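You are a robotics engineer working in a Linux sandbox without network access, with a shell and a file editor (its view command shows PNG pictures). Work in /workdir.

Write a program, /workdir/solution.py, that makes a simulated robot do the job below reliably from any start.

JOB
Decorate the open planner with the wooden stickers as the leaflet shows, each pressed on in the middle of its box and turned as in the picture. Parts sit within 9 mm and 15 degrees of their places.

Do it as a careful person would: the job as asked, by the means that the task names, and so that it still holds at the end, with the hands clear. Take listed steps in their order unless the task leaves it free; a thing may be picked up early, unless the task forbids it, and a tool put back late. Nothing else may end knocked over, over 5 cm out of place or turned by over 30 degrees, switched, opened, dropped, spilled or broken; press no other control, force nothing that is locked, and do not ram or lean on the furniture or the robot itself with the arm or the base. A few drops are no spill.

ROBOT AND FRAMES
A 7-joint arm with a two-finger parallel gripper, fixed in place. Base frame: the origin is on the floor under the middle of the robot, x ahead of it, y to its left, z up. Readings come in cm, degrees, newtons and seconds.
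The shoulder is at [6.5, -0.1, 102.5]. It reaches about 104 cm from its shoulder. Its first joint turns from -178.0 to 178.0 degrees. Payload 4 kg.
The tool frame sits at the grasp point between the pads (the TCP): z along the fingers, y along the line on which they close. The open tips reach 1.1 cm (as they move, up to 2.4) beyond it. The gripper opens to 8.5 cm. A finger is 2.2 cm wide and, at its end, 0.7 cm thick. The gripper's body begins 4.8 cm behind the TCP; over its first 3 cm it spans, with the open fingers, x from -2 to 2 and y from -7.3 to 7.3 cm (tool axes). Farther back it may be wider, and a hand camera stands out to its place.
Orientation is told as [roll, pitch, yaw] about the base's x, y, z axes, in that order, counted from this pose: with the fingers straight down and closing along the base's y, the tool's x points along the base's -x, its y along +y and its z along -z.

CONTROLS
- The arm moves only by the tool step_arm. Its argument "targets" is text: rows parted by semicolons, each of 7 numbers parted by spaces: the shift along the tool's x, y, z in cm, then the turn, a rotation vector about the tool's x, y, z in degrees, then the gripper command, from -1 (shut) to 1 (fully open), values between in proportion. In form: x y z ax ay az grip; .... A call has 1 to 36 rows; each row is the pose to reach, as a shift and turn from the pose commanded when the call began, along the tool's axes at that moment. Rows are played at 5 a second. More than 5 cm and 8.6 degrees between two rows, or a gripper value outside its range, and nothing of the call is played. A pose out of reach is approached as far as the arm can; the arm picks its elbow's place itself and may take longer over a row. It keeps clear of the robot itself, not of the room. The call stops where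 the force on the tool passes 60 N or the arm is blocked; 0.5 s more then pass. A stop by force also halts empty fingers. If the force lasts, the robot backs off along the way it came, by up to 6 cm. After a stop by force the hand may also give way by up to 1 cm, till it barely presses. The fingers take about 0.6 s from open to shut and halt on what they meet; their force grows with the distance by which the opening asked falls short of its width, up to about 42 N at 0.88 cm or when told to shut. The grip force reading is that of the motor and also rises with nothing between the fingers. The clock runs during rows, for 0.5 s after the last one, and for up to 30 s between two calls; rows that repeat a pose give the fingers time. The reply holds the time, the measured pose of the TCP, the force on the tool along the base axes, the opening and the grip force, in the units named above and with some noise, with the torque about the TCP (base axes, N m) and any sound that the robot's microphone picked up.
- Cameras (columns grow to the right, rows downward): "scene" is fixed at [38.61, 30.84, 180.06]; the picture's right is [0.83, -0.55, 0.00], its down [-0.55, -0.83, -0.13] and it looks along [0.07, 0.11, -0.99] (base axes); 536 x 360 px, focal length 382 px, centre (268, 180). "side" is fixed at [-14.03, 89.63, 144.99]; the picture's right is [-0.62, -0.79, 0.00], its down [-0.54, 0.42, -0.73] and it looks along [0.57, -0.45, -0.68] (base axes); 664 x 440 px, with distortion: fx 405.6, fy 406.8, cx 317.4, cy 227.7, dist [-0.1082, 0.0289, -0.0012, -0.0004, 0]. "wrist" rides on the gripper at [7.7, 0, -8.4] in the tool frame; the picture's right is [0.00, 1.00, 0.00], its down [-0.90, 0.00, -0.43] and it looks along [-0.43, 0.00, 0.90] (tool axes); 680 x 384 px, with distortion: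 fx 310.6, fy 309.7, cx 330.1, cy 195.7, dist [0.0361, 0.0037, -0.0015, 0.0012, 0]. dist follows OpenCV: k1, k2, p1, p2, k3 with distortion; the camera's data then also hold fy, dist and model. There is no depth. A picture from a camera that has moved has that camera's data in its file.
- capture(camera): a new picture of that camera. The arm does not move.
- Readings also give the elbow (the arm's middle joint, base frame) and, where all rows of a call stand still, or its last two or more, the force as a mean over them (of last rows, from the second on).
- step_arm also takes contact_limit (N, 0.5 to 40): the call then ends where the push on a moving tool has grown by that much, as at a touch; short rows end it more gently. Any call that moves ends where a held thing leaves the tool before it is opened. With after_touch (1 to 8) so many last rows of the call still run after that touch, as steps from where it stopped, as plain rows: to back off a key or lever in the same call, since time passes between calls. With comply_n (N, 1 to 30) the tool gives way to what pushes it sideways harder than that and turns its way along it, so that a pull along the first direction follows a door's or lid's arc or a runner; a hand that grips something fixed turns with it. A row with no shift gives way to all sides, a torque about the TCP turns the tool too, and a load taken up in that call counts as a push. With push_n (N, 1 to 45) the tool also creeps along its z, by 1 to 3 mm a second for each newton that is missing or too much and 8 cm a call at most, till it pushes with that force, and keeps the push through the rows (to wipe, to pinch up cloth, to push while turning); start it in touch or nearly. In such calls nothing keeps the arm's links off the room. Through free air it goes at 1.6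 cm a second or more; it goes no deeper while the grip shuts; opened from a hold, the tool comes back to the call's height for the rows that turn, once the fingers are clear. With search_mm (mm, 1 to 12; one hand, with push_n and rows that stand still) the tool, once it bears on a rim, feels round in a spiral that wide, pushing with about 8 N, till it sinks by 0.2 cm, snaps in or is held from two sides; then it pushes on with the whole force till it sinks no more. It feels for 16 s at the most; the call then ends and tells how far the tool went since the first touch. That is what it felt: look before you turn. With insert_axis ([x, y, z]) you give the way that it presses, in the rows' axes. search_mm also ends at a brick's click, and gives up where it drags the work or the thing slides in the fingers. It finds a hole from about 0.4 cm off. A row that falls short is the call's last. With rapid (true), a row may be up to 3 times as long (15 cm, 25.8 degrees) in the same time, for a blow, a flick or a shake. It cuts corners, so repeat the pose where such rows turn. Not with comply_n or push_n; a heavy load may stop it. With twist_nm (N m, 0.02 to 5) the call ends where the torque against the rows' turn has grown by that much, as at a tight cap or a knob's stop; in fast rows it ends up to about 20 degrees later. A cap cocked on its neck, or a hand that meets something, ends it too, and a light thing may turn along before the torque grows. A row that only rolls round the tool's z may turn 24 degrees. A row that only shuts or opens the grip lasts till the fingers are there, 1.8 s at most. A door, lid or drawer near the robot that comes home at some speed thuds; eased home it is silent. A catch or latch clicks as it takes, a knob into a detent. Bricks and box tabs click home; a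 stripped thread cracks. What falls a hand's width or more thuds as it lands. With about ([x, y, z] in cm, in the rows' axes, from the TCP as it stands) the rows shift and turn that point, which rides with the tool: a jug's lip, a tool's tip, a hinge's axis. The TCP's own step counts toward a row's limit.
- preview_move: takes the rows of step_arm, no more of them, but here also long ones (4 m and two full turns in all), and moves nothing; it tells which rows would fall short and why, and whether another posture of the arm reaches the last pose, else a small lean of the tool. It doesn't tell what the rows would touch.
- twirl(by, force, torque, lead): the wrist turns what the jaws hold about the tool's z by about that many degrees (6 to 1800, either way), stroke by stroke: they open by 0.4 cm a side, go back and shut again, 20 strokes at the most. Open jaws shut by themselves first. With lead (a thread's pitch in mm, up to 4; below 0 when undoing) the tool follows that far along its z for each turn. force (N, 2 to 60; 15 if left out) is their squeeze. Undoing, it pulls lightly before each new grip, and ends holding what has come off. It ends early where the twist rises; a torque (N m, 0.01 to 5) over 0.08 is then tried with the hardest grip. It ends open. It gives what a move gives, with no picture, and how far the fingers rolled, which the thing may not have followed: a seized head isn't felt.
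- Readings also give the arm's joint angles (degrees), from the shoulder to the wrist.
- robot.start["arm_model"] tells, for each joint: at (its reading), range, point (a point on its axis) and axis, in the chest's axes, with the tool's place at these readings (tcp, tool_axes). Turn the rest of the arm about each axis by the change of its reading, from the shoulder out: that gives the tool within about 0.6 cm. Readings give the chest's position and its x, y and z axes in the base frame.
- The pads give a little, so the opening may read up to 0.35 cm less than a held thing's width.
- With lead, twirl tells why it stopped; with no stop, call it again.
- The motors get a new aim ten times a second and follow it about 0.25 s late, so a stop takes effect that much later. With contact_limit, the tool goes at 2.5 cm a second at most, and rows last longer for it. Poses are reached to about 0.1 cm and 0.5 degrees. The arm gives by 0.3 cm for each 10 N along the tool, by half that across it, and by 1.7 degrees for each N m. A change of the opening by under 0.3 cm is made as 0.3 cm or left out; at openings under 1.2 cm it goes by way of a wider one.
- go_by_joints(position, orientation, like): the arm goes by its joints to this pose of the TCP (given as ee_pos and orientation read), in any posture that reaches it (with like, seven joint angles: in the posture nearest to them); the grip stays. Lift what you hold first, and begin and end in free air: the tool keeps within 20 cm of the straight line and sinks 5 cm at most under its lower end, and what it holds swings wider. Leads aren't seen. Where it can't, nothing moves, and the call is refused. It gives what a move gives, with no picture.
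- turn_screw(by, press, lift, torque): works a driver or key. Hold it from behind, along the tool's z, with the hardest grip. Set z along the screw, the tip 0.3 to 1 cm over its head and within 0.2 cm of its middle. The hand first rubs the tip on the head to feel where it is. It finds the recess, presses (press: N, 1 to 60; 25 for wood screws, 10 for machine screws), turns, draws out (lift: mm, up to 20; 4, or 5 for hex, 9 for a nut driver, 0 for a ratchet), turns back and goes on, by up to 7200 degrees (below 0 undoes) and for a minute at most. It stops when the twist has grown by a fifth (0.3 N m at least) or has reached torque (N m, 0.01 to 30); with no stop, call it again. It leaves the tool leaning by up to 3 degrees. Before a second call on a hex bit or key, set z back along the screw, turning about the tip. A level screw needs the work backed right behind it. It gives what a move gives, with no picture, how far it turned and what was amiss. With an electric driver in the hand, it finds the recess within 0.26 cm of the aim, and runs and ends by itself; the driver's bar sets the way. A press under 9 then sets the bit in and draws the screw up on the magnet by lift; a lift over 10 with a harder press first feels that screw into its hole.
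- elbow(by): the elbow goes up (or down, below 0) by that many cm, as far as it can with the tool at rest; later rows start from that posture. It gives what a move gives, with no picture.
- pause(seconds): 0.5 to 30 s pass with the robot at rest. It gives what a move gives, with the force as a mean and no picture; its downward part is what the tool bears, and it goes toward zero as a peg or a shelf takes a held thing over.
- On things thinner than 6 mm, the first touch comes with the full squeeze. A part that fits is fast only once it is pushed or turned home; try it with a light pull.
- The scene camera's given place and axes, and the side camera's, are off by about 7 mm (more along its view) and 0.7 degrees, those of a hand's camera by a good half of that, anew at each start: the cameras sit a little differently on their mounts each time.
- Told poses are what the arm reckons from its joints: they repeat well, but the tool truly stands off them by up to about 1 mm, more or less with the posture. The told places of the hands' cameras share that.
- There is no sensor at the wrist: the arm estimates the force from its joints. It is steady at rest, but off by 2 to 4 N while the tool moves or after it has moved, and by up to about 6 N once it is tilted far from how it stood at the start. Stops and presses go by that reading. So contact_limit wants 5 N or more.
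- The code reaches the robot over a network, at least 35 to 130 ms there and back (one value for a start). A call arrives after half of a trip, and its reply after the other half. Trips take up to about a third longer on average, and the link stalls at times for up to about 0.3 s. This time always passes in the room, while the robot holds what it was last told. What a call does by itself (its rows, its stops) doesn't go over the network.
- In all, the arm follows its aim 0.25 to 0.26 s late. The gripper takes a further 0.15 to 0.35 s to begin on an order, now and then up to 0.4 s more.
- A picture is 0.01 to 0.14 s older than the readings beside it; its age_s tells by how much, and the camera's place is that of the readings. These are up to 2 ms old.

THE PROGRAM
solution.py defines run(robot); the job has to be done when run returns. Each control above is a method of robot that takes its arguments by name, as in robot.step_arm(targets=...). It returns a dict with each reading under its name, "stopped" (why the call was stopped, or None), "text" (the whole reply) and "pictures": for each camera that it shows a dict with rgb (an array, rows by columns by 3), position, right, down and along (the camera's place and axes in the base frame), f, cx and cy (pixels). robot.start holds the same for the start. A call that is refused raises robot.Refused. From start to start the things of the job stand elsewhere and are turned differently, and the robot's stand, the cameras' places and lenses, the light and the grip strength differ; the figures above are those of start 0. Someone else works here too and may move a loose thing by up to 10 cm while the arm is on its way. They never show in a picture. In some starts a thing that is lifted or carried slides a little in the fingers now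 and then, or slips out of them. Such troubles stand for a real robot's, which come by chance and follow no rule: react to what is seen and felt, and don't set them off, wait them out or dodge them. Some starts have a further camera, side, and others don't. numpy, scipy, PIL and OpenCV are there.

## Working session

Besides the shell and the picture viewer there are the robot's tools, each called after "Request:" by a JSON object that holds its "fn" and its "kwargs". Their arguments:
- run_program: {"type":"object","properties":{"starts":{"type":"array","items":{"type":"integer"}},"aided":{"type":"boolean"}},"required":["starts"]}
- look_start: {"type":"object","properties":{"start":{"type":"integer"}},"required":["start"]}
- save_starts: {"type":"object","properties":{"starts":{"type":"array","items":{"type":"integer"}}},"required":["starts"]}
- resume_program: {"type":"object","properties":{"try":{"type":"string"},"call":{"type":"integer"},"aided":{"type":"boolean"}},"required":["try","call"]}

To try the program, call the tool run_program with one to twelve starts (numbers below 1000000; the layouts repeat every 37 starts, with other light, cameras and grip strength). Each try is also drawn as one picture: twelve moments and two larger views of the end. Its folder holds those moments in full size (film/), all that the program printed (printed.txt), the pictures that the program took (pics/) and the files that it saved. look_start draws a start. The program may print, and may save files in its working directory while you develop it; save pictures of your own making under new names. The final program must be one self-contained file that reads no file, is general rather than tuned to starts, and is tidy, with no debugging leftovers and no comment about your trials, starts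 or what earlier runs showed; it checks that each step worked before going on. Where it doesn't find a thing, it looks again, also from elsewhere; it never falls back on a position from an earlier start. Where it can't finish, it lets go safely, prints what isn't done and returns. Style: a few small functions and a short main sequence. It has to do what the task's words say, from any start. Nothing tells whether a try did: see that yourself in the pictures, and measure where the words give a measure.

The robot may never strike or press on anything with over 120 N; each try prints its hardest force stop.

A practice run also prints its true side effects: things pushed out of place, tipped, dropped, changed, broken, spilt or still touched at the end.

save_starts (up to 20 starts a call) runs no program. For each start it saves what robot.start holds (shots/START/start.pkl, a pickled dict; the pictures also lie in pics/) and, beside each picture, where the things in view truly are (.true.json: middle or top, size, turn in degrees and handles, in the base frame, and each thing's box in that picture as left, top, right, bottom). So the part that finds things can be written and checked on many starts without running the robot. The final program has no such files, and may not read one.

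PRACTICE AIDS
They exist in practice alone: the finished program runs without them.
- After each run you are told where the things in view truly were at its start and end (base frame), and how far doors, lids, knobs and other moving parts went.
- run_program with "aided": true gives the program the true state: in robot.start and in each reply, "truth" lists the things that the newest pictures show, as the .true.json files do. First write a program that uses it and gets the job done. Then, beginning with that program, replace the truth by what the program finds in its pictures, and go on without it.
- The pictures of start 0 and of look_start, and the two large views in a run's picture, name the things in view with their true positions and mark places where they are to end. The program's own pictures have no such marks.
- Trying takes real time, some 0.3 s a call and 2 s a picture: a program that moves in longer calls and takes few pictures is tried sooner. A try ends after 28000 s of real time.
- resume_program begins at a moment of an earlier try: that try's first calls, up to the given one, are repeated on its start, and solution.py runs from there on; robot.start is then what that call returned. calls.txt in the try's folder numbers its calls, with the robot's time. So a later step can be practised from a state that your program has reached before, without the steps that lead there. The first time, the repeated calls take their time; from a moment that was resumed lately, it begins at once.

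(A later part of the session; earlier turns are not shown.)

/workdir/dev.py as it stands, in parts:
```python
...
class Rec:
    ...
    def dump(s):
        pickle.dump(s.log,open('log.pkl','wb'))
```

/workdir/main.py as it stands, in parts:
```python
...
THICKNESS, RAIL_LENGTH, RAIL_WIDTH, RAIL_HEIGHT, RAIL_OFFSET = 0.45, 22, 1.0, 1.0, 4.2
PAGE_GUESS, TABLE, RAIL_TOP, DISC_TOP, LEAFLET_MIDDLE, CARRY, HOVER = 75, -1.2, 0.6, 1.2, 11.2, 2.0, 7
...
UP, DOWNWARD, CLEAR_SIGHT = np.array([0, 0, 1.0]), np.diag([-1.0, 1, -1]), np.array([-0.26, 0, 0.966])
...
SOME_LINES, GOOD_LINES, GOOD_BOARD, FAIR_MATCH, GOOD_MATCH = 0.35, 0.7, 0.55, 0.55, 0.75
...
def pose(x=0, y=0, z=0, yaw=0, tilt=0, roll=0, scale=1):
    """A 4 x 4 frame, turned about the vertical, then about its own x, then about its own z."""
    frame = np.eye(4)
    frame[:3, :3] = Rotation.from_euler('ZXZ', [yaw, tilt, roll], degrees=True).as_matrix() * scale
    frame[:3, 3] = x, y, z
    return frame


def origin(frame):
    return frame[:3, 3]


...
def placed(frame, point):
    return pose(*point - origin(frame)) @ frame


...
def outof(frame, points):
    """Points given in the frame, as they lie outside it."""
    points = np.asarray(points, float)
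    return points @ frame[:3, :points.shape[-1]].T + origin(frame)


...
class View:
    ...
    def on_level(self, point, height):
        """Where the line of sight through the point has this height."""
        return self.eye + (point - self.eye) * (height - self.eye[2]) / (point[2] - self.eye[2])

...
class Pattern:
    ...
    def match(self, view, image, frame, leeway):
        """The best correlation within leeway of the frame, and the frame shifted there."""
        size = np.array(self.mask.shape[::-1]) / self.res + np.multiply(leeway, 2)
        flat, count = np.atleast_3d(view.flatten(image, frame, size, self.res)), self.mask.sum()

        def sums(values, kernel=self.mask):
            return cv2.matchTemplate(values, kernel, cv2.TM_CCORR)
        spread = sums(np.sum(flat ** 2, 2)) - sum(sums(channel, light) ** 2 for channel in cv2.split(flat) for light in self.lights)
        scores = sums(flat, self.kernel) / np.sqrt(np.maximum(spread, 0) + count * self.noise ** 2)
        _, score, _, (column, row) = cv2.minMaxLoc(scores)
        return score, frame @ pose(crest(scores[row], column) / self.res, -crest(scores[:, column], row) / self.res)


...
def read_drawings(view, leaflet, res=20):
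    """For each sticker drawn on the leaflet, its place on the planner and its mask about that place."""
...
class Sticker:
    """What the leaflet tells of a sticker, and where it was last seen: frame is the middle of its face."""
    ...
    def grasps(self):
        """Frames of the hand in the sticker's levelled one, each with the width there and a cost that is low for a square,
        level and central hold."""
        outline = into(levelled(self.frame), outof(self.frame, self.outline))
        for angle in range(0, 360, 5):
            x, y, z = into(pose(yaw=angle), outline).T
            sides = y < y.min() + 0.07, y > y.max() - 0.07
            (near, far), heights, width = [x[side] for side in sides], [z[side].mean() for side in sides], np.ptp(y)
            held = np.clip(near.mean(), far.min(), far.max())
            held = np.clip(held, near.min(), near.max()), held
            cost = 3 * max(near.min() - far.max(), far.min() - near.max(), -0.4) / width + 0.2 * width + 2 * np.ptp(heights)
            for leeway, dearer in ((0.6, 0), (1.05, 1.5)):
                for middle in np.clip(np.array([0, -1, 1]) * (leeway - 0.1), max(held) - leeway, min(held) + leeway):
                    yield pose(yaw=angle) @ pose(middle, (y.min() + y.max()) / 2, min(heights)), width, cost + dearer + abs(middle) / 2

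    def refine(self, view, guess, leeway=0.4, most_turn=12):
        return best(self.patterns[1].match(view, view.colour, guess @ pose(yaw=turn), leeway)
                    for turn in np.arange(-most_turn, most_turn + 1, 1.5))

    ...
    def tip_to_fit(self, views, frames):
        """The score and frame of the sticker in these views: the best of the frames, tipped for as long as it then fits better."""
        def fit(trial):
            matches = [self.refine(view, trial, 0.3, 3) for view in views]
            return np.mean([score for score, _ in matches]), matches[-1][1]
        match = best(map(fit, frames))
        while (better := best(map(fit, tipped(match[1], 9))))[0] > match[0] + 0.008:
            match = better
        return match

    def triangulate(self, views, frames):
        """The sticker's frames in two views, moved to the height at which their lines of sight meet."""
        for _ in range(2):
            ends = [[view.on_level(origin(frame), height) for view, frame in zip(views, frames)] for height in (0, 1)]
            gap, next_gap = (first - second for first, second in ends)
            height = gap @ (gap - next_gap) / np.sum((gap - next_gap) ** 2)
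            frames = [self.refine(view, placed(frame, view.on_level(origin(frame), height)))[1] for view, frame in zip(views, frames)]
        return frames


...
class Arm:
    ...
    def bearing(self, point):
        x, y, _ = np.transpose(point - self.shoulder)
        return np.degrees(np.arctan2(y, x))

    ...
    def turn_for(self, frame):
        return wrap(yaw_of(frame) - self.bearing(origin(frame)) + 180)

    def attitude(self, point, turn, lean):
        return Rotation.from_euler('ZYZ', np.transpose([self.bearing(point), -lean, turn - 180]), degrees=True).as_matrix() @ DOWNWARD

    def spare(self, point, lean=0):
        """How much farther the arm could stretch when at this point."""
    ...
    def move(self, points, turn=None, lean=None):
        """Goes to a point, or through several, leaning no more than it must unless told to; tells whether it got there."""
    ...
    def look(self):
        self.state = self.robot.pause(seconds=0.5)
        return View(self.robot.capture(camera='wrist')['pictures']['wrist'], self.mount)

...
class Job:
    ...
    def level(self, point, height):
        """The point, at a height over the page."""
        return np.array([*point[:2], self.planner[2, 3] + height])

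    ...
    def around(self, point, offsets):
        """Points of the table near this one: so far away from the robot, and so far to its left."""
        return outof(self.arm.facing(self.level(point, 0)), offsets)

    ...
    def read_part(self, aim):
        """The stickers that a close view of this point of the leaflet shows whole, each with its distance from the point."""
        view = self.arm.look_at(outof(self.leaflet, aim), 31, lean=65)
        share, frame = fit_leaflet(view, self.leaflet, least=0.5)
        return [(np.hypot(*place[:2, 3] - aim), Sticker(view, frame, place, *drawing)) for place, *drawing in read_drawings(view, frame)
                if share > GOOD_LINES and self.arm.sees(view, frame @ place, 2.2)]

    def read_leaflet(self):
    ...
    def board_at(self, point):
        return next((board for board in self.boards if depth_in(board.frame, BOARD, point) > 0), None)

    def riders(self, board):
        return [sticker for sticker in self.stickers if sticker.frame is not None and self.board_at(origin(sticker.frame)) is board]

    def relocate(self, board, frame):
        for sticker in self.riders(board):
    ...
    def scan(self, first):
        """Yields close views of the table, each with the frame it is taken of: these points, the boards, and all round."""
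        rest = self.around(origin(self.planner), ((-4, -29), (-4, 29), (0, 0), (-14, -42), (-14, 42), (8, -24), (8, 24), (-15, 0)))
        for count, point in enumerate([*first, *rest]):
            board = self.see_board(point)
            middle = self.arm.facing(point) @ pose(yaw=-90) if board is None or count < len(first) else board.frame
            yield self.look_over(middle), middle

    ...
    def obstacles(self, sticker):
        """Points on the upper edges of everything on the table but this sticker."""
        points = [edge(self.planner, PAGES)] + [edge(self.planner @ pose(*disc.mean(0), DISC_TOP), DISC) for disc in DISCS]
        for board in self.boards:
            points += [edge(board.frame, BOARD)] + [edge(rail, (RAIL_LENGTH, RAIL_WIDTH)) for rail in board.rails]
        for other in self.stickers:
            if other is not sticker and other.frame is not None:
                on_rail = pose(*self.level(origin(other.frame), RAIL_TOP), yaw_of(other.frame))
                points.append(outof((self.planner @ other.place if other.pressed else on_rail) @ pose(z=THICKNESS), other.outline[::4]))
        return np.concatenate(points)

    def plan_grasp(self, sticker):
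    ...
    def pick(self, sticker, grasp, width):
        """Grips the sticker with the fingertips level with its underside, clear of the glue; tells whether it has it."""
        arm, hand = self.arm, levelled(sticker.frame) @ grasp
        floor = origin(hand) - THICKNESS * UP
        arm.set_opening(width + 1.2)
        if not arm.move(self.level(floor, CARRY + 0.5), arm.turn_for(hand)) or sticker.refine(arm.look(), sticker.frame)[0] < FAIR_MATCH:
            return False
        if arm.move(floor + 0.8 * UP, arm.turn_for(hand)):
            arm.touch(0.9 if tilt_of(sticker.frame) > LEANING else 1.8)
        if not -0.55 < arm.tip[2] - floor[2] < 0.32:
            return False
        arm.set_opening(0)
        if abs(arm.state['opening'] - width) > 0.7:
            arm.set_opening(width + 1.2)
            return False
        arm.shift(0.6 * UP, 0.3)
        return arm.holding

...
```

```bash
cd /workdir && python - <<'EOF'
import ast
s=open('main.py').read()
old=s
def rep(a,b):
    global s
    assert s.count(a)==1,(s.count(a),a)
    s=s.replace(a,b)
rep("""        spread = sums(np.sum(flat ** 2, 2)) - sum(sums(channel, light) ** 2 for channel in cv2.split(flat) for light in self.lights)
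""","""        spread = sums(np.sum(flat ** 2, 2)) - sum(sums(channel, light) ** 2
                                                  for channel in cv2.split(flat) for light in self.lights)
""")
rep("""                    yield pose(yaw=angle) @ pose(middle, (y.min() + y.max()) / 2, min(heights)), width, cost + dearer + abs(middle) / 2
""","""                    yield (pose(yaw=angle) @ pose(middle, (y.min() + y.max()) / 2, min(heights)),
                           width, cost + dearer + abs(middle) / 2)
""")
rep('''"""The score and frame of the sticker in these views: the best of the frames, tipped for as long as it then fits better."""''',
    '''"""The sticker's score and frame in these views: the best of the frames, tipped for as long as that fits better."""''')
rep("""            frames = [self.refine(view, placed(frame, view.on_level(origin(frame), height)))[1] for view, frame in zip(views, frames)]
""","""            frames = [self.refine(view, placed(frame, view.on_level(origin(frame), height)))[1]
                      for view, frame in zip(views, frames)]
""")
rep("""        return Rotation.from_euler('ZYZ', np.transpose([self.bearing(point), -lean, turn - 180]), degrees=True).as_matrix() @ DOWNWARD
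""","""        return Rotation.from_euler('ZYZ', np.transpose([self.bearing(point), -lean, turn - 180]),
                                   degrees=True).as_matrix() @ DOWNWARD
""")
rep("""        return [(np.hypot(*place[:2, 3] - aim), Sticker(view, frame, place, *drawing)) for place, *drawing in read_drawings(view, frame)
                if share""","""        return [(np.hypot(*place[:2, 3] - aim), Sticker(view, frame, place, *drawing))
                for place, *drawing in read_drawings(view, frame)
                if share""")
rep("""        return [sticker for sticker in self.stickers if sticker.frame is not None and self.board_at(origin(sticker.frame)) is board]
""","""        return [sticker for sticker in self.stickers
                if sticker.frame is not None and self.board_at(origin(sticker.frame)) is board]
""")
rep("""        rest = self.around(origin(self.planner), ((-4, -29), (-4, 29), (0, 0), (-14, -42), (-14, 42), (8, -24), (8, 24), (-15, 0)))
""","""        rest = self.around(origin(self.planner),
                           ((-4, -29), (-4, 29), (0, 0), (-14, -42), (-14, 42), (8, -24), (8, 24), (-15, 0)))
""")
rep("""                points.append(outof((self.planner @ other.place if other.pressed else on_rail) @ pose(z=THICKNESS), other.outline[::4]))
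""","""                points.append(outof((self.planner @ other.place if other.pressed else on_rail) @ pose(z=THICKNESS),
                                    other.outline[::4]))
""")
rep("""        if not arm.move(self.level(floor, CARRY + 0.5), arm.turn_for(hand)) or sticker.refine(arm.look(), sticker.frame)[0] < FAIR_MATCH:
""","""        if (not arm.move(self.level(floor, CARRY + 0.5), arm.turn_for(hand))
                or sticker.refine(arm.look(), sticker.frame)[0] < FAIR_MATCH):
""")
def strip(t):
    t=ast.parse(t)
    for n in ast.walk(t):
        if isinstance(n,(ast.FunctionDef,ast.ClassDef,ast.Module)) and ast.get_docstring(n): n.body[0].value.value=''
    return ast.dump(t)
assert strip(old)==strip(s)
open('main.py','w').write(s)
print(max(map(len,s.splitlines())), len(s.splitlines()))
EOF
cp main.py solution.py; cp main.py main_v7b.py; cat measure.py; cat seq.py.txt; cat sheet.txt; tail -2 ends.txt
```

```text
130 999
import numpy as np, sys
TG=dict(amber=(-3.88,4.35), lilac=(-8.9,-0.5), mint=(-4.0,-0.53), llama=(-8.95,-5.6), orange=(-4.0,-5.6), holly=(3.93,5.2), star=(8.95,5.55), robin=(3.8,1.53), wrap=(8.93,-2.55), fir=(3.95,-6.28), leaf=(8.97,-6.55))
ORDER="robin mint fir orange holly llama leaf wrap lilac star amber".split()
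for line in open('ends.txt'):
    line=line.strip()
    if not line: continue
    name,rest=line.split(':')
    parts=[[float(v) for v in p.replace('P','').split(',')] for p in rest.split(';')]
    P=parts[0]; a=np.radians(P[2]); R=np.array([[np.cos(a),-np.sin(a)],[np.sin(a),np.cos(a)]])
    d=[];t=[]
    for n,p in zip(ORDER,parts[1:]):
        l=R.T@(np.array(p[:2])-P[:2]); d.append(np.linalg.norm(l-TG[n])); t.append(abs((p[2]-P[2]+180)%360-180))
    print(name,'n',len(d),'max off %.1f mm (%s)'%(10*max(d),ORDER[int(np.argmax(d))]),'mean %.1f'%(10*np.mean(d)),'max turn %.0f'%max(t))
import json,glob,sys,numpy as np,os
P={l.split(':')[0]:[float(v) for v in l.split(':')[1].split(';')[0].replace('P','').split(',')] for l in open('ends.txt') if l.strip()}
for d in sorted(glob.glob('runs/04[0-9]_start*')):
    s=d.split('start')[1]; p=P[s]; a=np.radians(p[2]); R=np.array([[np.cos(a),-np.sin(a)],[np.sin(a),np.cos(a)]])
    out=[]
    for f in sorted(glob.glob(d+'/pics/*_wrist.json')):
        j=json.load(open(f)); r,dn,al=[np.array(j[k]) for k in('right','down','along')]
        tx=-0.90*dn-0.43*al; tz=-0.43*dn+0.90*al; tx/=np.linalg.norm(tx); tz/=np.linalg.norm(tz)
        tip=np.array(j['position'])-7.7*tx+(8.4+2.33)*tz
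        h=tip[2]-75.0; l=R.T@(tip[:2]-p[:2]); on=abs(l[0])<12.6 and abs(l[1])<9.5
        n=os.path.basename(f).split('_')[0]
        if h>8.5: c='.'
        elif h>5.5: c='p' if on else 'b'
        else: c=('[L%s]' if on else '[K%s]')%n
        out.append(c)
    print(s,''.join(out))
import sys,glob,os,cv2,numpy as np
def sheet(name,rows,cols,scale):
    tiles=[]
    for run,lo,hi in rows:
        d=glob.glob('runs/04*_start%s'%run)[0]
        fs=[f for f in sorted(glob.glob(d+'/pics/*_wrist.png')) if lo<=int(os.path.basename(f).split('_')[0])<=hi]
        t=[]
        for f in fs:
            im=cv2.resize(cv2.imread(f),None,fx=scale,fy=scale,interpolation=cv2.INTER_AREA)
            cv2.putText(im,'%s %s'%(run,os.path.basename(f)[:3]),(4,16),0,0.55,(0,0,255),2); t.append(im)
        while len(t)%cols: t.append(np.zeros_like(t[0]))
        tiles+=t
    cv2.imwrite(name,np.vstack([np.hstack(tiles[i:i+cols]) for i in range(0,len(tiles),cols)]))
2022: P 35.1,57.1,-144; 32.9,53.7,-144; 38.0,59.9,-144; 28.2,59.8,-144; 31.5,66.2,-144; 35.1,50.6,-145; 38.9,66.9,-141; 24.0,57.0,-144; 26.3,53.9,-141; 41.9,62.8,-144; 31.1,47.3,-144; 40.8,55.9,-144
2029: P 30.5,38.1,-24; 34.7,38.0,-25; 26.6,39.2,-24; 31.5,30.7,-24; 24.6,34.6,-24; 36.1,41.3,-23; 20.1,36.6,-24; 36.1,28.4,-24; 37.7,32.2,-26; 22.2,41.3,-24; 40.9,39.5,-24; 28.7,43.7,-24
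```

Request:
{"fn": "run_program", "kwargs": {"starts": [3001,3003,3005,3006]}}

```text
start 3001: the program ran to its end; ended at 1117 s after 515 calls; force stops 0; side effects: none; picture: runs/049_start3001/film.png
truly, at the start (base frame, cm): open planner middle [33.7, 44.2, 75.2], turned 135.0 degrees; wooden robin sticker middle [-3.3, 67.6, 76.0], turned -54.0 degrees; wooden mint flower sticker middle [0.3, 60.9, 76.0], turned -70.0 degrees; wooden fir tree sticker middle [4.2, 54.4, 76.0], turned -57.0 degrees; wooden orange flower sticker middle [4.2, 71.5, 76.0], turned -66.0 degrees; wooden holly sticker middle [7.5, 64.7, 76.0], turned -51.0 degrees; wooden llama sticker middle [11.5, 58.4, 76.0], turned -64.0 degrees; wooden leaf sticker middle [39.3, 22.3, 76.0], turned -42.0 degrees; wooden wrap presents sticker middle [44.2, 16.7, 76.0], turned -58.0 degrees; wooden lilac flower sticker middle [49.2, 11.0, 76.0], turned -45.0 degrees; wooden star sticker middle [45.7, 27.9, 76.0], turned -54.0 degrees; wooden amber flower sticker middle [50.5, 22.2, 76.0], turned -39.0 degrees; short sticker board middle [47.4, 19.5, 74.9], turned -49.0 degrees
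truly, at the end (base frame, cm): open planner middle [33.7, 44.2, 75.2], turned 135.0 degrees; wooden robin sticker middle [30.0, 45.7, 75.4], turned 134.0 degrees; wooden mint flower sticker middle [36.9, 41.7, 75.4], turned 136.0 degrees; wooden fir tree sticker middle [35.3, 51.4, 75.4], turned 135.0 degrees; wooden orange flower sticker middle [40.5, 45.4, 75.4], turned 135.0 degrees; wooden holly sticker middle [27.2, 43.3, 75.4], turned 136.0 degrees; wooden llama sticker middle [44.0, 41.8, 75.4], turned 134.0 degrees; wooden leaf sticker middle [31.9, 55.2, 75.4], turned 134.0 degrees; wooden wrap presents sticker middle [29.2, 52.4, 75.4], turned 133.0 degrees; wooden lilac flower sticker middle [40.3, 38.3, 75.4], turned 134.0 degrees; wooden star sticker middle [23.5, 46.6, 75.4], turned 135.0 degrees; wooden amber flower sticker middle [33.4, 38.4, 75.4], turned 136.0 degrees; sticker leaflet middle [48.8, 67.9, 87.3], turned -51.0 degrees; short sticker board middle [47.3, 19.7, 74.9], turned -49.0 degrees; long sticker board middle [4.0, 62.9, 74.9], turned -61.0 degrees

start 3003: the program ran to its end; ended at 1125 s after 510 calls; force stops 0; side effects: none; picture: runs/049_start3003/film.png
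truly, at the start (base frame, cm): open planner middle [43.2, 39.9, 75.2], turned 180.0 degrees; wooden robin sticker middle [9.5, 60.9, 76.0], turned -41.0 degrees; wooden mint flower sticker middle [14.6, 55.2, 76.0], turned -57.0 degrees; wooden fir tree sticker middle [19.8, 49.7, 76.0], turned -44.0 degrees; wooden orange flower sticker middle [15.9, 66.4, 76.0], turned -53.0 degrees; wooden holly sticker middle [20.7, 60.6, 76.0], turned -38.0 degrees; wooden llama sticker middle [26.0, 55.3, 76.0], turned -51.0 degrees; wooden leaf sticker middle [53.7, 15.2, 76.0], turned -32.0 degrees; wooden wrap presents sticker middle [59.6, 10.6, 76.0], turned -48.0 degrees; wooden lilac flower sticker middle [65.5, 5.9, 76.0], turned -35.0 degrees; wooden star sticker middle [59.0, 21.9, 76.0], turned -44.0 degrees; wooden amber flower sticker middle [64.8, 17.2, 76.0], turned -29.0 degrees; short sticker board middle [62.2, 13.9, 74.9], turned -39.0 degrees
truly, at the end (base frame, cm): open planner middle [43.1, 40.0, 75.2], turned 179.0 degrees; wooden robin sticker middle [39.3, 38.5, 75.4], turned 178.0 degrees; wooden mint flower sticker middle [47.2, 40.5, 75.4], turned 179.0 degrees; wooden fir tree sticker middle [39.2, 46.3, 75.4], turned 178.0 degrees; wooden orange flower sticker middle [47.3, 45.5, 75.4], turned 179.0 degrees; wooden holly sticker middle [39.3, 34.8, 75.4], turned 178.0 degrees; wooden llama sticker middle [52.2, 45.5, 75.4], turned -179.0 degrees; wooden leaf sticker middle [34.3, 46.6, 75.4], turned 178.0 degrees; wooden wrap presents sticker middle [34.2, 42.6, 75.4], turned 177.0 degrees; wooden lilac flower sticker middle [52.1, 40.4, 75.4], turned 180.0 degrees; wooden star sticker middle [34.1, 34.6, 75.4], turned 180.0 degrees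; wooden amber flower sticker middle [47.1, 35.5, 75.4], turned -180.0 degrees; sticker leaflet middle [67.6, 57.7, 87.3], turned -38.0 degrees; long sticker board middle [17.8, 58.1, 74.9], turned -48.0 degrees; short sticker board middle [62.6, 13.8, 74.9], turned -38.0 degrees

start 3005: the program ran to its end; ended at 1153 s after 542 calls; force stops 0; side effects: none; picture: runs/049_start3005/film.png
truly, at the start (base frame, cm): open planner middle [38.3, 52.5, 75.2], turned -128.0 degrees; wooden robin sticker middle [5.4, 71.6, 76.0], turned -37.0 degrees; wooden mint flower sticker middle [10.8, 66.3, 76.0], turned -53.0 degrees; wooden fir tree sticker middle [16.3, 61.2, 76.0], turned -40.0 degrees; wooden orange flower sticker middle [11.4, 77.6, 76.0], turned -49.0 degrees; wooden holly sticker middle [16.5, 72.0, 76.0], turned -34.0 degrees; wooden llama sticker middle [22.1, 67.1, 76.0], turned -47.0 degrees; wooden leaf sticker middle [49.1, 26.1, 76.0], turned -35.0 degrees; wooden wrap presents sticker middle [54.7, 21.1, 76.0], turned -51.0 degrees; wooden lilac flower sticker middle [60.3, 16.1, 76.0], turned -38.0 degrees; wooden star sticker middle [54.8, 32.5, 76.0], turned -47.0 degrees; wooden amber flower sticker middle [60.2, 27.4, 76.0], turned -32.0 degrees; long sticker board middle [13.7, 69.2, 74.9], turned -44.0 degrees
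truly, at the end (base frame, cm): open planner middle [38.3, 52.6, 75.2], turned -128.0 degrees; wooden robin sticker middle [37.3, 48.6, 75.4], turned -128.0 degrees; wooden mint flower sticker middle [40.5, 56.1, 75.4], turned -130.0 degrees; wooden fir tree sticker middle [30.9, 53.4, 75.4], turned -128.0 degrees; wooden orange flower sticker middle [36.4, 59.2, 75.4], turned -128.0 degrees; wooden holly sticker middle [40.0, 46.3, 75.4], turned -128.0 degrees; wooden llama sticker middle [39.5, 63.0, 75.4], turned -129.0 degrees; wooden leaf sticker middle [27.5, 49.7, 75.4], turned -129.0 degrees; wooden wrap presents sticker middle [30.8, 47.1, 75.4], turned -126.0 degrees; wooden lilac flower sticker middle [43.4, 59.9, 75.4], turned -129.0 degrees; wooden star sticker middle [37.1, 42.1, 75.4], turned -128.0 degrees; wooden amber flower sticker middle [44.1, 53.0, 75.4], turned -128.0 degrees; sticker leaflet middle [60.2, 72.3, 87.3], turned -39.0 degrees; long sticker board middle [14.2, 69.5, 74.9], turned -44.0 degrees; short sticker board middle [57.6, 24.1, 74.9], turned -42.0 degrees

start 3006: the program ran to its end; ended at 1148 s after 543 calls; force stops 0; side effects: none; picture: runs/049_start3006/film.png
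truly, at the start (base frame, cm): open planner middle [39.7, 46.6, 75.2], turned -108.0 degrees; wooden robin sticker middle [9.1, 75.1, 76.0], turned -68.0 degrees; wooden mint flower sticker middle [11.0, 67.7, 76.0], turned -84.0 degrees; wooden fir tree sticker middle [13.3, 60.5, 76.0], turned -71.0 degrees; wooden orange flower sticker middle [17.3, 77.2, 76.0], turned -80.0 degrees; wooden holly sticker middle [18.9, 69.8, 76.0], turned -65.0 degrees; wooden llama sticker middle [21.2, 62.7, 76.0], turned -78.0 degrees; wooden leaf sticker middle [49.7, 25.6, 76.0], turned -39.0 degrees; wooden wrap presents sticker middle [54.9, 20.2, 76.0], turned -55.0 degrees; wooden lilac flower sticker middle [60.2, 14.8, 76.0], turned -42.0 degrees; wooden star sticker middle [55.8, 31.5, 76.0], turned -51.0 degrees; wooden amber flower sticker middle [60.9, 26.1, 76.0], turned -36.0 degrees; short sticker board middle [57.9, 23.2, 74.9], turned -46.0 degrees
truly, at the end (base frame, cm): open planner middle [39.8, 46.6, 75.2], turned -108.0 degrees; wooden robin sticker middle [40.1, 42.6, 75.4], turned -108.0 degrees; wooden mint flower sticker middle [40.6, 50.6, 75.4], turned -108.0 degrees; wooden fir tree sticker middle [32.5, 44.8, 75.4], turned -108.0 degrees; wooden orange flower sticker middle [35.7, 52.2, 75.4], turned -108.0 degrees; wooden holly sticker middle [43.5, 41.2, 75.4], turned -107.0 degrees; wooden llama sticker middle [37.3, 56.9, 75.4], turned -106.0 degrees; wooden leaf sticker middle [30.7, 40.0, 75.4], turned -109.0 degrees; wooden wrap presents sticker middle [34.5, 38.8, 75.4], turned -108.0 degrees; wooden lilac flower sticker middle [42.0, 55.1, 75.4], turned -109.0 degrees; wooden star sticker middle [42.3, 36.3, 75.4], turned -108.0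 degrees; wooden amber flower sticker middle [45.1, 48.9, 75.4], turned -108.0 degrees; sticker leaflet middle [59.6, 69.0, 87.3], turned -45.0 degrees; short sticker board middle [58.2, 23.0, 74.9], turned -46.0 degrees; long sticker board middle [15.1, 68.9, 74.9], turned -75.0 degrees
```

```bash
cd /workdir && cat >> ends.txt <<'EOF'
3001: P 33.7,44.2,135; 30.0,45.7,134; 36.9,41.7,136; 35.3,51.4,135; 40.5,45.4,135; 27.2,43.3,136; 44.0,41.8,134; 31.9,55.2,134; 29.2,52.4,133; 40.3,38.3,134; 23.5,46.6,135; 33.4,38.4,136
3003: P 43.1,40.0,179; 39.3,38.5,178; 47.2,40.5,179; 39.2,46.3,178; 47.3,45.5,179; 39.3,34.8,178; 52.2,45.5,-179; 34.3,46.6,178; 34.2,42.6,177; 52.1,40.4,180; 34.1,34.6,180; 47.1,35.5,-180
3005: P 38.3,52.6,-128; 37.3,48.6,-128; 40.5,56.1,-130; 30.9,53.4,-128; 36.4,59.2,-128; 40.0,46.3,-128; 39.5,63.0,-129; 27.5,49.7,-129; 30.8,47.1,-126; 43.4,59.9,-129; 37.1,42.1,-128; 44.1,53.0,-128
3006: P 39.8,46.6,-108; 40.1,42.6,-108; 40.6,50.6,-108; 32.5,44.8,-108; 35.7,52.2,-108; 43.5,41.2,-107; 37.3,56.9,-106; 30.7,40.0,-109; 34.5,38.8,-108; 42.0,55.1,-109; 42.3,36.3,-108; 45.1,48.9,-108
EOF
python measure.py | tail -4; sed -i "s#runs/04\[0-9\]_start\*#runs/0*_start[23][09][0-9][0-9]#; s#for d in sorted(glob.glob(\(.*\))):#for d in sorted(x for x in glob.glob(\1) if x[5:8]>='049'):#" seq.py.txt; python - < seq.py.txt; for d in runs/049*; do echo $d; cat $d/printed.txt; done; sed -i "s#runs/04\*_start#runs/0*_start#" sheet.txt
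```

```text
3001 n 11 max off 1.3 mm (robin) mean 0.6 max turn 2
3003 n 11 max off 2.3 mm (holly) mean 1.1 max turn 2
3005 n 11 max off 1.8 mm (leaf) mean 0.8 max turn 2
3006 n 11 max off 1.5 mm (wrap) mean 0.9 max turn 2
3001 ....................bb[K086][L096]pppbb[K132][L141]pppbb[K177][L186]pppbb[K221][L230]pppbb[K265][L275]pppbb[K309][L318]pppbb[K352][L361]pppbb[K394][L403]pppbb[K436][L445]pppbb[K479][L489]bppbb[K523][L531]bpp..
3003 ....................bb[K087][L097]pppbb[K133][L142]pppbb[K179][L188]pppbb[K223][L230]pppbb[K265][L273]pppbb[K308][L316]pppbb[K351][L359]pppbb[K393][L401]bppbb[K436][L444]bppbb[K478][L486]pppbb[K519][L528]bpp..
3005 ....................bb[K087][L097]pppbb[K133][L142]pppbb..bb[K201][L209]pppbb[K244][L252]pppbb[K286][L294]pppbb[K328][L337]pppbb[K371][L379]pppbb[K413][L420]pppbb[K453][L462]bppbb[K495][L502]bppbb[K535][L544]bpp....
3006 ....................bb..bb[K111][L120]pppbb[K156][L165]pppbb[K200][L208]pppbb[K243][L252]pppbb[K286][L295]pppbb[K329][L337]pppbb[K371][L379]pppbb[K413][L421]bppbb[K455][L462]pppbb[K495][L502]bppbb[K536][L544]bpp....
runs/049_start3001
runs/049_start3003
runs/049_start3005
runs/049_start3006
```

View /workdir/runs/049_start3005/film.png

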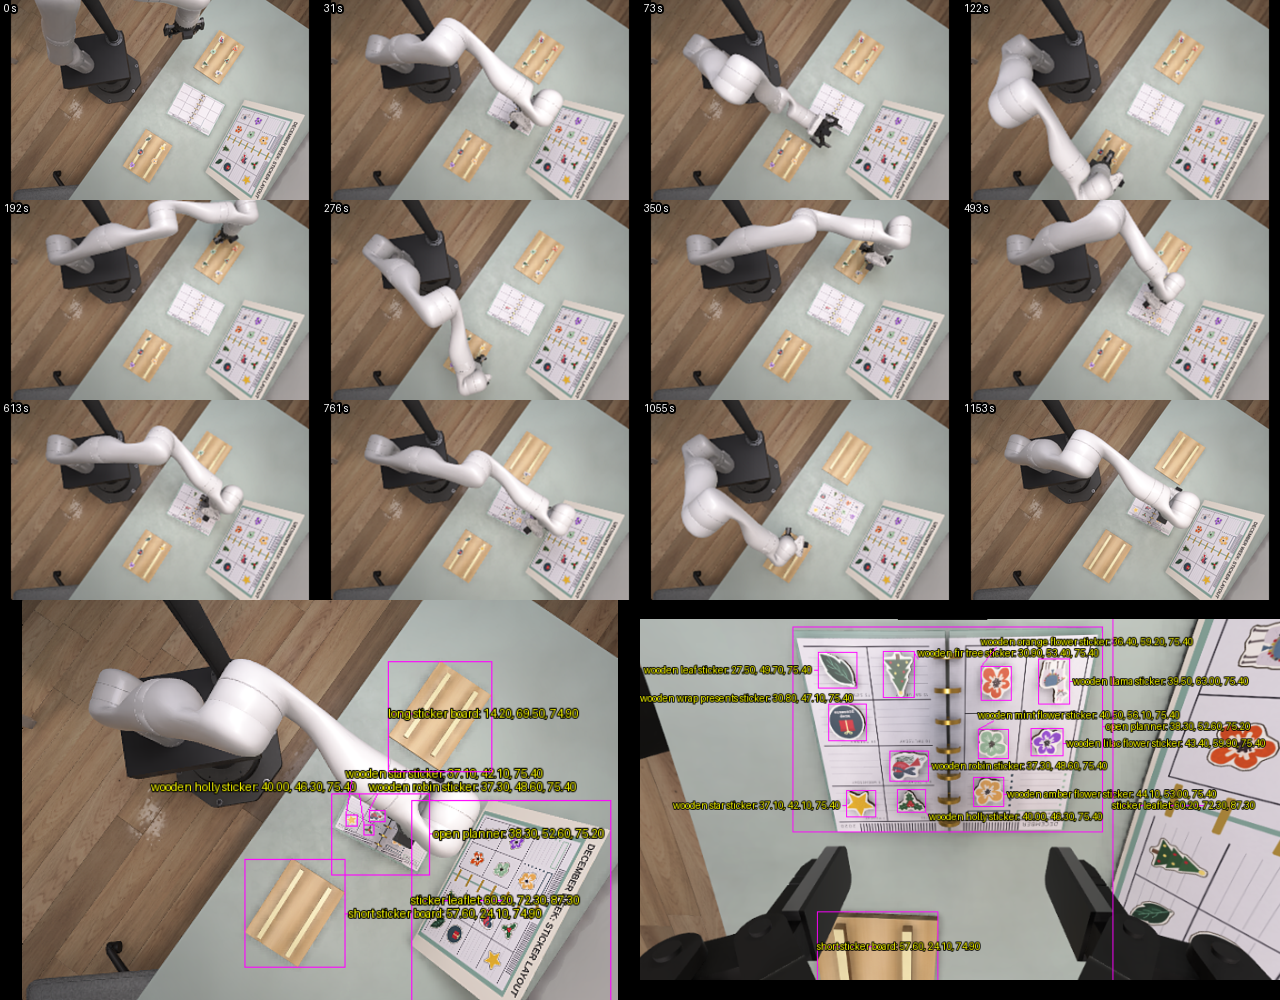

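Request:
{"fn": "run_program", "kwargs": {"starts": [3021,3027,3030,3031,3033,2997,2999,3013]}}

```text
start 3021: the program ran to its end; ended at 1195 s after 546 calls; force stops 0; side effects: none; picture: runs/050_start3021/film.png
truly, at the start (base frame, cm): open planner middle [35.1, 57.0, 75.2], turned -144.0 degrees; wooden robin sticker middle [1.8, 75.8, 76.0], turned -46.0 degrees; wooden mint flower sticker middle [6.3, 69.7, 76.0], turned -62.0 degrees; wooden fir tree sticker middle [11.1, 63.9, 76.0], turned -49.0 degrees; wooden orange flower sticker middle [8.6, 80.8, 76.0], turned -58.0 degrees; wooden holly sticker middle [12.9, 74.6, 76.0], turned -43.0 degrees; wooden llama sticker middle [17.7, 68.9, 76.0], turned -56.0 degrees; wooden leaf sticker middle [46.2, 29.9, 76.0], turned -38.0 degrees; wooden wrap presents sticker middle [51.5, 24.6, 76.0], turned -54.0 degrees; wooden lilac flower sticker middle [56.8, 19.3, 76.0], turned -41.0 degrees; wooden star sticker middle [52.2, 35.9, 76.0], turned -50.0 degrees; wooden amber flower sticker middle [57.4, 30.6, 76.0], turned -35.0 degrees; short sticker board middle [54.4, 27.6, 74.9], turned -45.0 degrees
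truly, at the end (base frame, cm): open planner middle [35.1, 57.0, 75.2], turned -144.0 degrees; wooden robin sticker middle [32.9, 53.5, 75.4], turned -144.0 degrees; wooden mint flower sticker middle [38.1, 59.8, 75.4], turned -144.0 degrees; wooden fir tree sticker middle [28.2, 59.6, 75.4], turned -145.0 degrees; wooden orange flower sticker middle [34.9, 64.0, 75.4], turned -144.0 degrees; wooden holly sticker middle [35.0, 50.4, 75.4], turned -143.0 degrees; wooden llama sticker middle [38.9, 66.8, 75.4], turned -142.0 degrees; wooden leaf sticker middle [23.9, 57.1, 75.4], turned -145.0 degrees; wooden wrap presents sticker middle [26.4, 53.8, 75.4], turned -145.0 degrees; wooden lilac flower sticker middle [41.9, 62.8, 75.4], turned -144.0 degrees; wooden star sticker middle [31.1, 47.3, 75.4], turned -144.0 degrees; wooden amber flower sticker middle [40.8, 55.9, 75.4], turned -144.0 degrees; sticker leaflet middle [58.7, 72.8, 87.3], turned -38.0 degrees; long sticker board middle [9.8, 72.7, 74.9], turned -52.0 degrees; short sticker board middle [54.5, 27.5, 74.9], turned -45.0 degrees

start 3027: the program ran to its end; ended at 1154 s after 535 calls; force stops 0; side effects: none; picture: runs/050_start3027/film.png
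truly, at the start (base frame, cm): open planner middle [40.3, 43.7, 75.2], turned -149.0 degrees; wooden robin sticker middle [5.2, 65.6, 76.0], turned -47.0 degrees; wooden mint flower sticker middle [9.6, 59.4, 76.0], turned -63.0 degrees; wooden fir tree sticker middle [14.2, 53.4, 76.0], turned -50.0 degrees; wooden orange flower sticker middle [12.2, 70.4, 76.0], turned -59.0 degrees; wooden holly sticker middle [16.3, 64.0, 76.0], turned -44.0 degrees; wooden llama sticker middle [20.9, 58.2, 76.0], turned -57.0 degrees; wooden leaf sticker middle [50.1, 19.4, 76.0], turned -41.0 degrees; wooden wrap presents sticker middle [55.1, 13.8, 76.0], turned -57.0 degrees; wooden lilac flower sticker middle [60.1, 8.2, 76.0], turned -44.0 degrees; wooden star sticker middle [56.4, 25.1, 76.0], turned -53.0 degrees; wooden amber flower sticker middle [61.3, 19.4, 76.0], turned -38.0 degrees; short sticker board middle [58.2, 16.6, 74.9], turned -48.0 degrees
truly, at the end (base frame, cm): open planner middle [40.3, 43.8, 75.2], turned -149.0 degrees; wooden robin sticker middle [37.9, 40.5, 75.4], turned -149.0 degrees; wooden mint flower sticker middle [43.6, 46.2, 75.4], turned -149.0 degrees; wooden fir tree sticker middle [33.7, 47.2, 75.4], turned -150.0 degrees; wooden orange flower sticker middle [40.9, 50.5, 75.4], turned -150.0 degrees; wooden holly sticker middle [39.6, 37.2, 75.4], turned -151.0 degrees; wooden llama sticker middle [45.2, 53.1, 75.4], turned -151.0 degrees; wooden leaf sticker middle [29.2, 44.8, 75.4], turned -151.0 degrees; wooden wrap presents sticker middle [31.3, 41.3, 75.4], turned -148.0 degrees; wooden lilac flower sticker middle [47.8, 48.7, 75.4], turned -150.0 degrees; wooden star sticker middle [35.4, 34.4, 75.4], turned -150.0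 degrees; wooden amber flower sticker middle [45.9, 41.9, 75.4], turned -149.0 degrees; sticker leaflet middle [62.9, 61.6, 87.3], turned -43.0 degrees; short sticker board middle [58.2, 16.7, 74.9], turned -48.0 degrees; long sticker board middle [13.0, 61.9, 74.9], turned -54.0 degrees

start 3030: the program ran to its end; ended at 1203 s after 568 calls; force stops 0; side effects: none; picture: runs/050_start3030/film.png
truly, at the start (base frame, cm): open planner middle [22.3, 44.2, 75.2], turned -159.0 degrees; wooden robin sticker middle [-4.9, 67.5, 76.0], turned -38.0 degrees; wooden mint flower sticker middle [0.4, 62.0, 76.0], turned -54.0 degrees; wooden fir tree sticker middle [5.9, 56.9, 76.0], turned -41.0 degrees; wooden orange flower sticker middle [1.2, 73.3, 76.0], turned -50.0 degrees; wooden holly sticker middle [6.2, 67.7, 76.0], turned -35.0 degrees; wooden llama sticker middle [11.8, 62.7, 76.0], turned -48.0 degrees; wooden leaf sticker middle [38.2, 23.7, 76.0], turned -35.0 degrees; wooden wrap presents sticker middle [43.7, 18.7, 76.0], turned -51.0 degrees; wooden lilac flower sticker middle [49.4, 13.7, 76.0], turned -38.0 degrees; wooden star sticker middle [43.8, 30.1, 76.0], turned -47.0 degrees; wooden amber flower sticker middle [49.3, 25.0, 76.0], turned -32.0 degrees; short sticker board middle [46.5, 21.9, 74.9], turned -42.0 degrees; sticker leaflet middle [45.9, 70.8, 87.3], turned -40.0 degrees
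truly, at the end (base frame, cm): open planner middle [22.4, 44.3, 75.2], turned -159.0 degrees; wooden robin sticker middle [19.1, 41.9, 75.4], turned -158.0 degrees; wooden mint flower sticker middle [25.9, 46.2, 75.4], turned -159.0 degrees; wooden fir tree sticker middle [16.4, 48.7, 75.4], turned -159.0 degrees; wooden orange flower sticker middle [24.1, 50.9, 75.4], turned -159.0 degrees; wooden holly sticker middle [20.6, 38.0, 75.4], turned -159.0 degrees; wooden llama sticker middle [28.7, 52.7, 75.4], turned -160.0 degrees; wooden leaf sticker middle [11.6, 47.3, 75.4], turned -160.0 degrees; wooden wrap presents sticker middle [13.0, 43.5, 75.4], turned -160.0 degrees; wooden lilac flower sticker middle [30.4, 48.0, 75.4], turned -160.0 degrees; wooden star sticker middle [16.0, 36.0, 75.4], turned -158.0 degrees; wooden amber flower sticker middle [27.6, 41.8, 75.4], turned -159.0 degrees; long sticker board middle [3.4, 65.2, 74.9], turned -44.0 degrees; sticker leaflet middle [45.9, 70.8, 87.3], turned -40.0 degrees; short sticker board middle [46.6, 21.9, 74.9], turned -42.0 degrees

start 3031: the program ran to its end; ended at 1236 s after 585 calls; force stops 0; side effects: none; picture: runs/050_start3031/film.png
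truly, at the start (base frame, cm): open planner middle [36.7, 42.8, 75.2], turned -107.0 degrees; wooden robin sticker middle [-0.1, 60.6, 76.0], turned -27.0 degrees; wooden mint flower sticker middle [6.1, 56.3, 76.0], turned -43.0 degrees; wooden fir tree sticker middle [12.5, 52.2, 76.0], turned -30.0 degrees; wooden orange flower sticker middle [4.8, 67.5, 76.0], turned -39.0 degrees; wooden holly sticker middle [10.8, 62.9, 76.0], turned -24.0 degrees; wooden llama sticker middle [17.2, 59.0, 76.0], turned -37.0 degrees; wooden leaf sticker middle [42.0, 19.9, 76.0], turned -42.0 degrees; wooden wrap presents sticker middle [46.9, 14.3, 76.0], turned -58.0 degrees; wooden lilac flower sticker middle [51.9, 8.6, 76.0], turned -45.0 degrees; wooden star sticker middle [48.3, 25.6, 76.0], turned -54.0 degrees; wooden amber flower sticker middle [53.2, 19.9, 76.0], turned -39.0 degrees; short sticker board middle [50.0, 17.1, 74.9], turned -49.0 degrees; sticker leaflet middle [53.7, 63.6, 87.3], turned -45.0 degrees
truly, at the end (base frame, cm): open planner middle [36.7, 42.8, 75.2], turned -107.0 degrees; wooden robin sticker middle [37.1, 38.7, 75.4], turned -107.0 degrees; wooden mint flower sticker middle [37.5, 46.8, 75.4], turned -106.0 degrees; wooden fir tree sticker middle [29.6, 40.8, 75.4], turned -107.0 degrees; wooden orange flower sticker middle [32.6, 48.2, 75.4], turned -108.0 degrees; wooden holly sticker middle [40.6, 37.6, 75.4], turned -106.0 degrees; wooden llama sticker middle [34.0, 53.0, 75.4], turned -107.0 degrees; wooden leaf sticker middle [27.8, 36.1, 75.4], turned -106.0 degrees; wooden wrap presents sticker middle [31.7, 34.9, 75.4], turned -108.0 degrees; wooden lilac flower sticker middle [39.0, 51.5, 75.4], turned -107.0 degrees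; wooden star sticker middle [39.5, 32.6, 75.4], turned -106.0 degrees; wooden amber flower sticker middle [42.0, 45.2, 75.4], turned -106.0 degrees; sticker leaflet middle [53.7, 63.6, 87.3], turned -45.0 degrees; short sticker board middle [50.4, 16.7, 74.9], turned -49.0 degrees; long sticker board middle [8.5, 59.9, 74.9], turned -35.0 degrees

start 3033: the program ran to its end; ended at 1171 s after 565 calls; force stops 0; side effects: none; picture: runs/050_start3033/film.png
truly, at the start (base frame, cm): open planner middle [47.0, 51.9, 75.2], turned -31.0 degrees; wooden robin sticker middle [13.4, 70.0, 76.0], turned -34.0 degrees; wooden mint flower sticker middle [19.1, 65.0, 76.0], turned -50.0 degrees; wooden fir tree sticker middle [25.0, 60.2, 76.0], turned -37.0 degrees; wooden orange flower sticker middle [19.0, 76.3, 76.0], turned -46.0 degrees; wooden holly sticker middle [24.5, 71.1, 76.0], turned -31.0 degrees; wooden llama sticker middle [30.4, 66.5, 76.0], turned -44.0 degrees; wooden leaf sticker middle [57.2, 26.2, 76.0], turned -45.0 degrees; wooden wrap presents sticker middle [61.8, 20.4, 76.0], turned -61.0 degrees; wooden lilac flower sticker middle [66.5, 14.4, 76.0], turned -48.0 degrees; wooden star sticker middle [63.9, 31.5, 76.0], turned -57.0 degrees; wooden amber flower sticker middle [68.4, 25.6, 76.0], turned -42.0 degrees; short sticker board middle [65.1, 23.0, 74.9], turned -52.0 degrees
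truly, at the end (base frame, cm): open planner middle [47.0, 51.9, 75.2], turned -31.0 degrees; wooden robin sticker middle [51.0, 51.2, 75.4], turned -32.0 degrees; wooden mint flower sticker middle [43.3, 53.5, 75.4], turned -31.0 degrees; wooden fir tree sticker middle [47.0, 44.4, 75.4], turned -31.0 degrees; wooden orange flower sticker middle [40.7, 49.2, 75.4], turned -31.0 degrees; wooden holly sticker middle [53.1, 54.3, 75.4], turned -31.0 degrees; wooden llama sticker middle [36.5, 51.8, 75.4], turned -31.0 degrees; wooden leaf sticker middle [51.2, 41.7, 75.4], turned -32.0 degrees; wooden wrap presents sticker middle [53.3, 45.1, 75.4], turned -34.0 degrees; wooden lilac flower sticker middle [39.2, 56.1, 75.4], turned -31.0 degrees; wooden star sticker middle [57.5, 52.0, 75.4], turned -31.0 degrees; wooden amber flower sticker middle [46.0, 57.7, 75.4], turned -32.0 degrees; sticker leaflet middle [65.4, 71.0, 87.3], turned -50.0 degrees; long sticker board middle [22.0, 68.0, 74.9], turned -42.0 degrees; short sticker board middle [65.2, 22.7, 74.9], turned -52.0 degrees

start 2997: the program ran to its end; ended at 1127 s after 541 calls; force stops 0; side effects: none; picture: runs/050_start2997/film.png
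truly, at the start (base frame, cm): open planner middle [45.2, 50.0, 75.2], turned -95.0 degrees; wooden robin sticker middle [13.3, 70.6, 76.0], turned -40.0 degrees; wooden mint flower sticker middle [18.4, 65.0, 76.0], turned -56.0 degrees; wooden fir tree sticker middle [23.8, 59.6, 76.0], turned -43.0 degrees; wooden orange flower sticker middle [19.6, 76.2, 76.0], turned -52.0 degrees; wooden holly sticker middle [24.5, 70.5, 76.0], turned -37.0 degrees; wooden llama sticker middle [29.8, 65.3, 76.0], turned -50.0 degrees; wooden leaf sticker middle [56.8, 26.2, 76.0], turned -33.0 degrees; wooden wrap presents sticker middle [62.6, 21.4, 76.0], turned -49.0 degrees; wooden lilac flower sticker middle [68.4, 16.6, 76.0], turned -36.0 degrees; wooden star sticker middle [62.2, 32.7, 76.0], turned -45.0 degrees; wooden amber flower sticker middle [67.9, 27.9, 76.0], turned -30.0 degrees; long sticker board middle [21.6, 67.8, 74.9], turned -47.0 degrees
truly, at the end (base frame, cm): open planner middle [45.3, 50.0, 75.2], turned -95.0 degrees; wooden robin sticker middle [46.4, 46.2, 75.4], turned -94.0 degrees; wooden mint flower sticker middle [45.0, 54.1, 75.4], turned -95.0 degrees; wooden fir tree sticker middle [38.5, 46.7, 75.4], turned -95.0 degrees; wooden orange flower sticker middle [39.9, 54.5, 75.4], turned -95.0 degrees; wooden holly sticker middle [50.1, 45.8, 75.4], turned -95.0 degrees; wooden llama sticker middle [40.3, 59.4, 75.4], turned -93.0 degrees; wooden leaf sticker middle [37.9, 41.6, 75.4], turned -95.0 degrees; wooden wrap presents sticker middle [41.9, 41.3, 75.4], turned -97.0 degrees; wooden lilac flower sticker middle [45.4, 59.0, 75.4], turned -94.0 degrees; wooden star sticker middle [50.0, 40.7, 75.4], turned -95.0 degrees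; wooden amber flower sticker middle [49.9, 53.6, 75.4], turned -95.0 degrees; sticker leaflet middle [65.3, 72.4, 87.3], turned -53.0 degrees; long sticker board middle [21.4, 68.1, 74.9], turned -46.0 degrees; short sticker board middle [65.1, 24.8, 74.9], turned -39.0 degrees

start 2999: the program ran to its end; ended at 1160 s after 545 calls; force stops 0; side effects: none; picture: runs/050_start2999/film.png
truly, at the start (base frame, cm): open planner middle [35.0, 48.6, 75.2], turned -111.0 degrees; wooden robin sticker middle [1.3, 68.3, 76.0], turned -45.0 degrees; wooden mint flower sticker middle [5.9, 62.3, 76.0], turned -61.0 degrees; wooden fir tree sticker middle [10.7, 56.4, 76.0], turned -48.0 degrees; wooden orange flower sticker middle [8.1, 73.4, 76.0], turned -57.0 degrees; wooden holly sticker middle [12.4, 67.2, 76.0], turned -42.0 degrees; wooden llama sticker middle [17.3, 61.5, 76.0], turned -55.0 degrees; wooden leaf sticker middle [46.9, 22.6, 76.0], turned -39.0 degrees; wooden wrap presents sticker middle [52.0, 17.2, 76.0], turned -55.0 degrees; wooden lilac flower sticker middle [57.3, 11.7, 76.0], turned -42.0 degrees; wooden star sticker middle [53.0, 28.5, 76.0], turned -51.0 degrees; wooden amber flower sticker middle [58.1, 23.0, 76.0], turned -36.0 degrees; short sticker board middle [55.0, 20.1, 74.9], turned -46.0 degrees; long sticker board middle [9.3, 64.8, 74.9], turned -52.0 degrees
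truly, at the end (base frame, cm): open planner middle [35.0, 48.7, 75.2], turned -111.0 degrees; wooden robin sticker middle [35.2, 44.5, 75.4], turned -111.0 degrees; wooden mint flower sticker middle [35.9, 52.7, 75.4], turned -111.0 degrees; wooden fir tree sticker middle [27.7, 47.3, 75.4], turned -112.0 degrees; wooden orange flower sticker middle [31.2, 54.5, 75.4], turned -112.0 degrees; wooden holly sticker middle [38.6, 43.0, 75.4], turned -112.0 degrees; wooden llama sticker middle [32.9, 59.1, 75.4], turned -111.0 degrees; wooden leaf sticker middle [25.5, 42.7, 75.4], turned -112.0 degrees; wooden wrap presents sticker middle [29.3, 41.2, 75.4], turned -109.0 degrees; wooden lilac flower sticker middle [37.7, 57.3, 75.4], turned -111.0 degrees; wooden star sticker middle [36.9, 38.4, 75.4], turned -111.0 degrees; wooden amber flower sticker middle [40.5, 50.8, 75.4], turned -111.0 degrees; sticker leaflet middle [58.5, 65.3, 87.3], turned -47.0 degrees; long sticker board middle [9.3, 65.1, 74.9], turned -52.0 degrees; short sticker board middle [55.3, 19.9, 74.9], turned -46.0 degrees

start 3013: the program ran to its end; ended at 1098 s after 543 calls; force stops 0; side effects: none; picture: runs/050_start3013/film.png
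truly, at the start (base frame, cm): open planner middle [38.5, 50.6, 75.2], turned -36.0 degrees; wooden robin sticker middle [2.3, 73.9, 76.0], turned -38.0 degrees; wooden mint flower sticker middle [7.6, 68.5, 76.0], turned -54.0 degrees; wooden fir tree sticker middle [13.1, 63.3, 76.0], turned -41.0 degrees; wooden orange flower sticker middle [8.3, 79.8, 76.0], turned -50.0 degrees; wooden holly sticker middle [13.4, 74.2, 76.0], turned -35.0 degrees; wooden llama sticker middle [19.0, 69.2, 76.0], turned -48.0 degrees; wooden leaf sticker middle [47.3, 29.5, 76.0], turned -41.0 degrees; wooden wrap presents sticker middle [52.3, 24.0, 76.0], turned -57.0 degrees; wooden lilac flower sticker middle [57.4, 18.4, 76.0], turned -44.0 degrees; wooden star sticker middle [53.5, 35.3, 76.0], turned -53.0 degrees; wooden amber flower sticker middle [58.5, 29.7, 76.0], turned -38.0 degrees; long sticker board middle [10.6, 71.4, 74.9], turned -45.0 degrees
truly, at the end (base frame, cm): open planner middle [38.5, 50.6, 75.2], turned -36.0 degrees; wooden robin sticker middle [42.4, 49.7, 75.4], turned -36.0 degrees; wooden mint flower sticker middle [34.8, 52.5, 75.4], turned -35.0 degrees; wooden fir tree sticker middle [37.9, 43.2, 75.4], turned -35.0 degrees; wooden orange flower sticker middle [32.0, 48.5, 75.4], turned -36.0 degrees; wooden holly sticker middle [44.7, 52.5, 75.4], turned -37.0 degrees; wooden llama sticker middle [27.9, 51.4, 75.4], turned -34.0 degrees; wooden leaf sticker middle [41.9, 40.0, 75.4], turned -39.0 degrees; wooden wrap presents sticker middle [44.2, 43.3, 75.4], turned -34.0 degrees; wooden lilac flower sticker middle [31.0, 55.5, 75.4], turned -37.0 degrees; wooden star sticker middle [49.0, 49.9, 75.4], turned -35.0 degrees; wooden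 amber flower sticker middle [37.9, 56.5, 75.4], turned -36.0 degrees; sticker leaflet middle [55.8, 75.2, 87.3], turned -40.0 degrees; short sticker board middle [55.0, 27.2, 74.9], turned -46.0 degrees; long sticker board middle [10.5, 71.5, 74.9], turned -46.0 degrees
```

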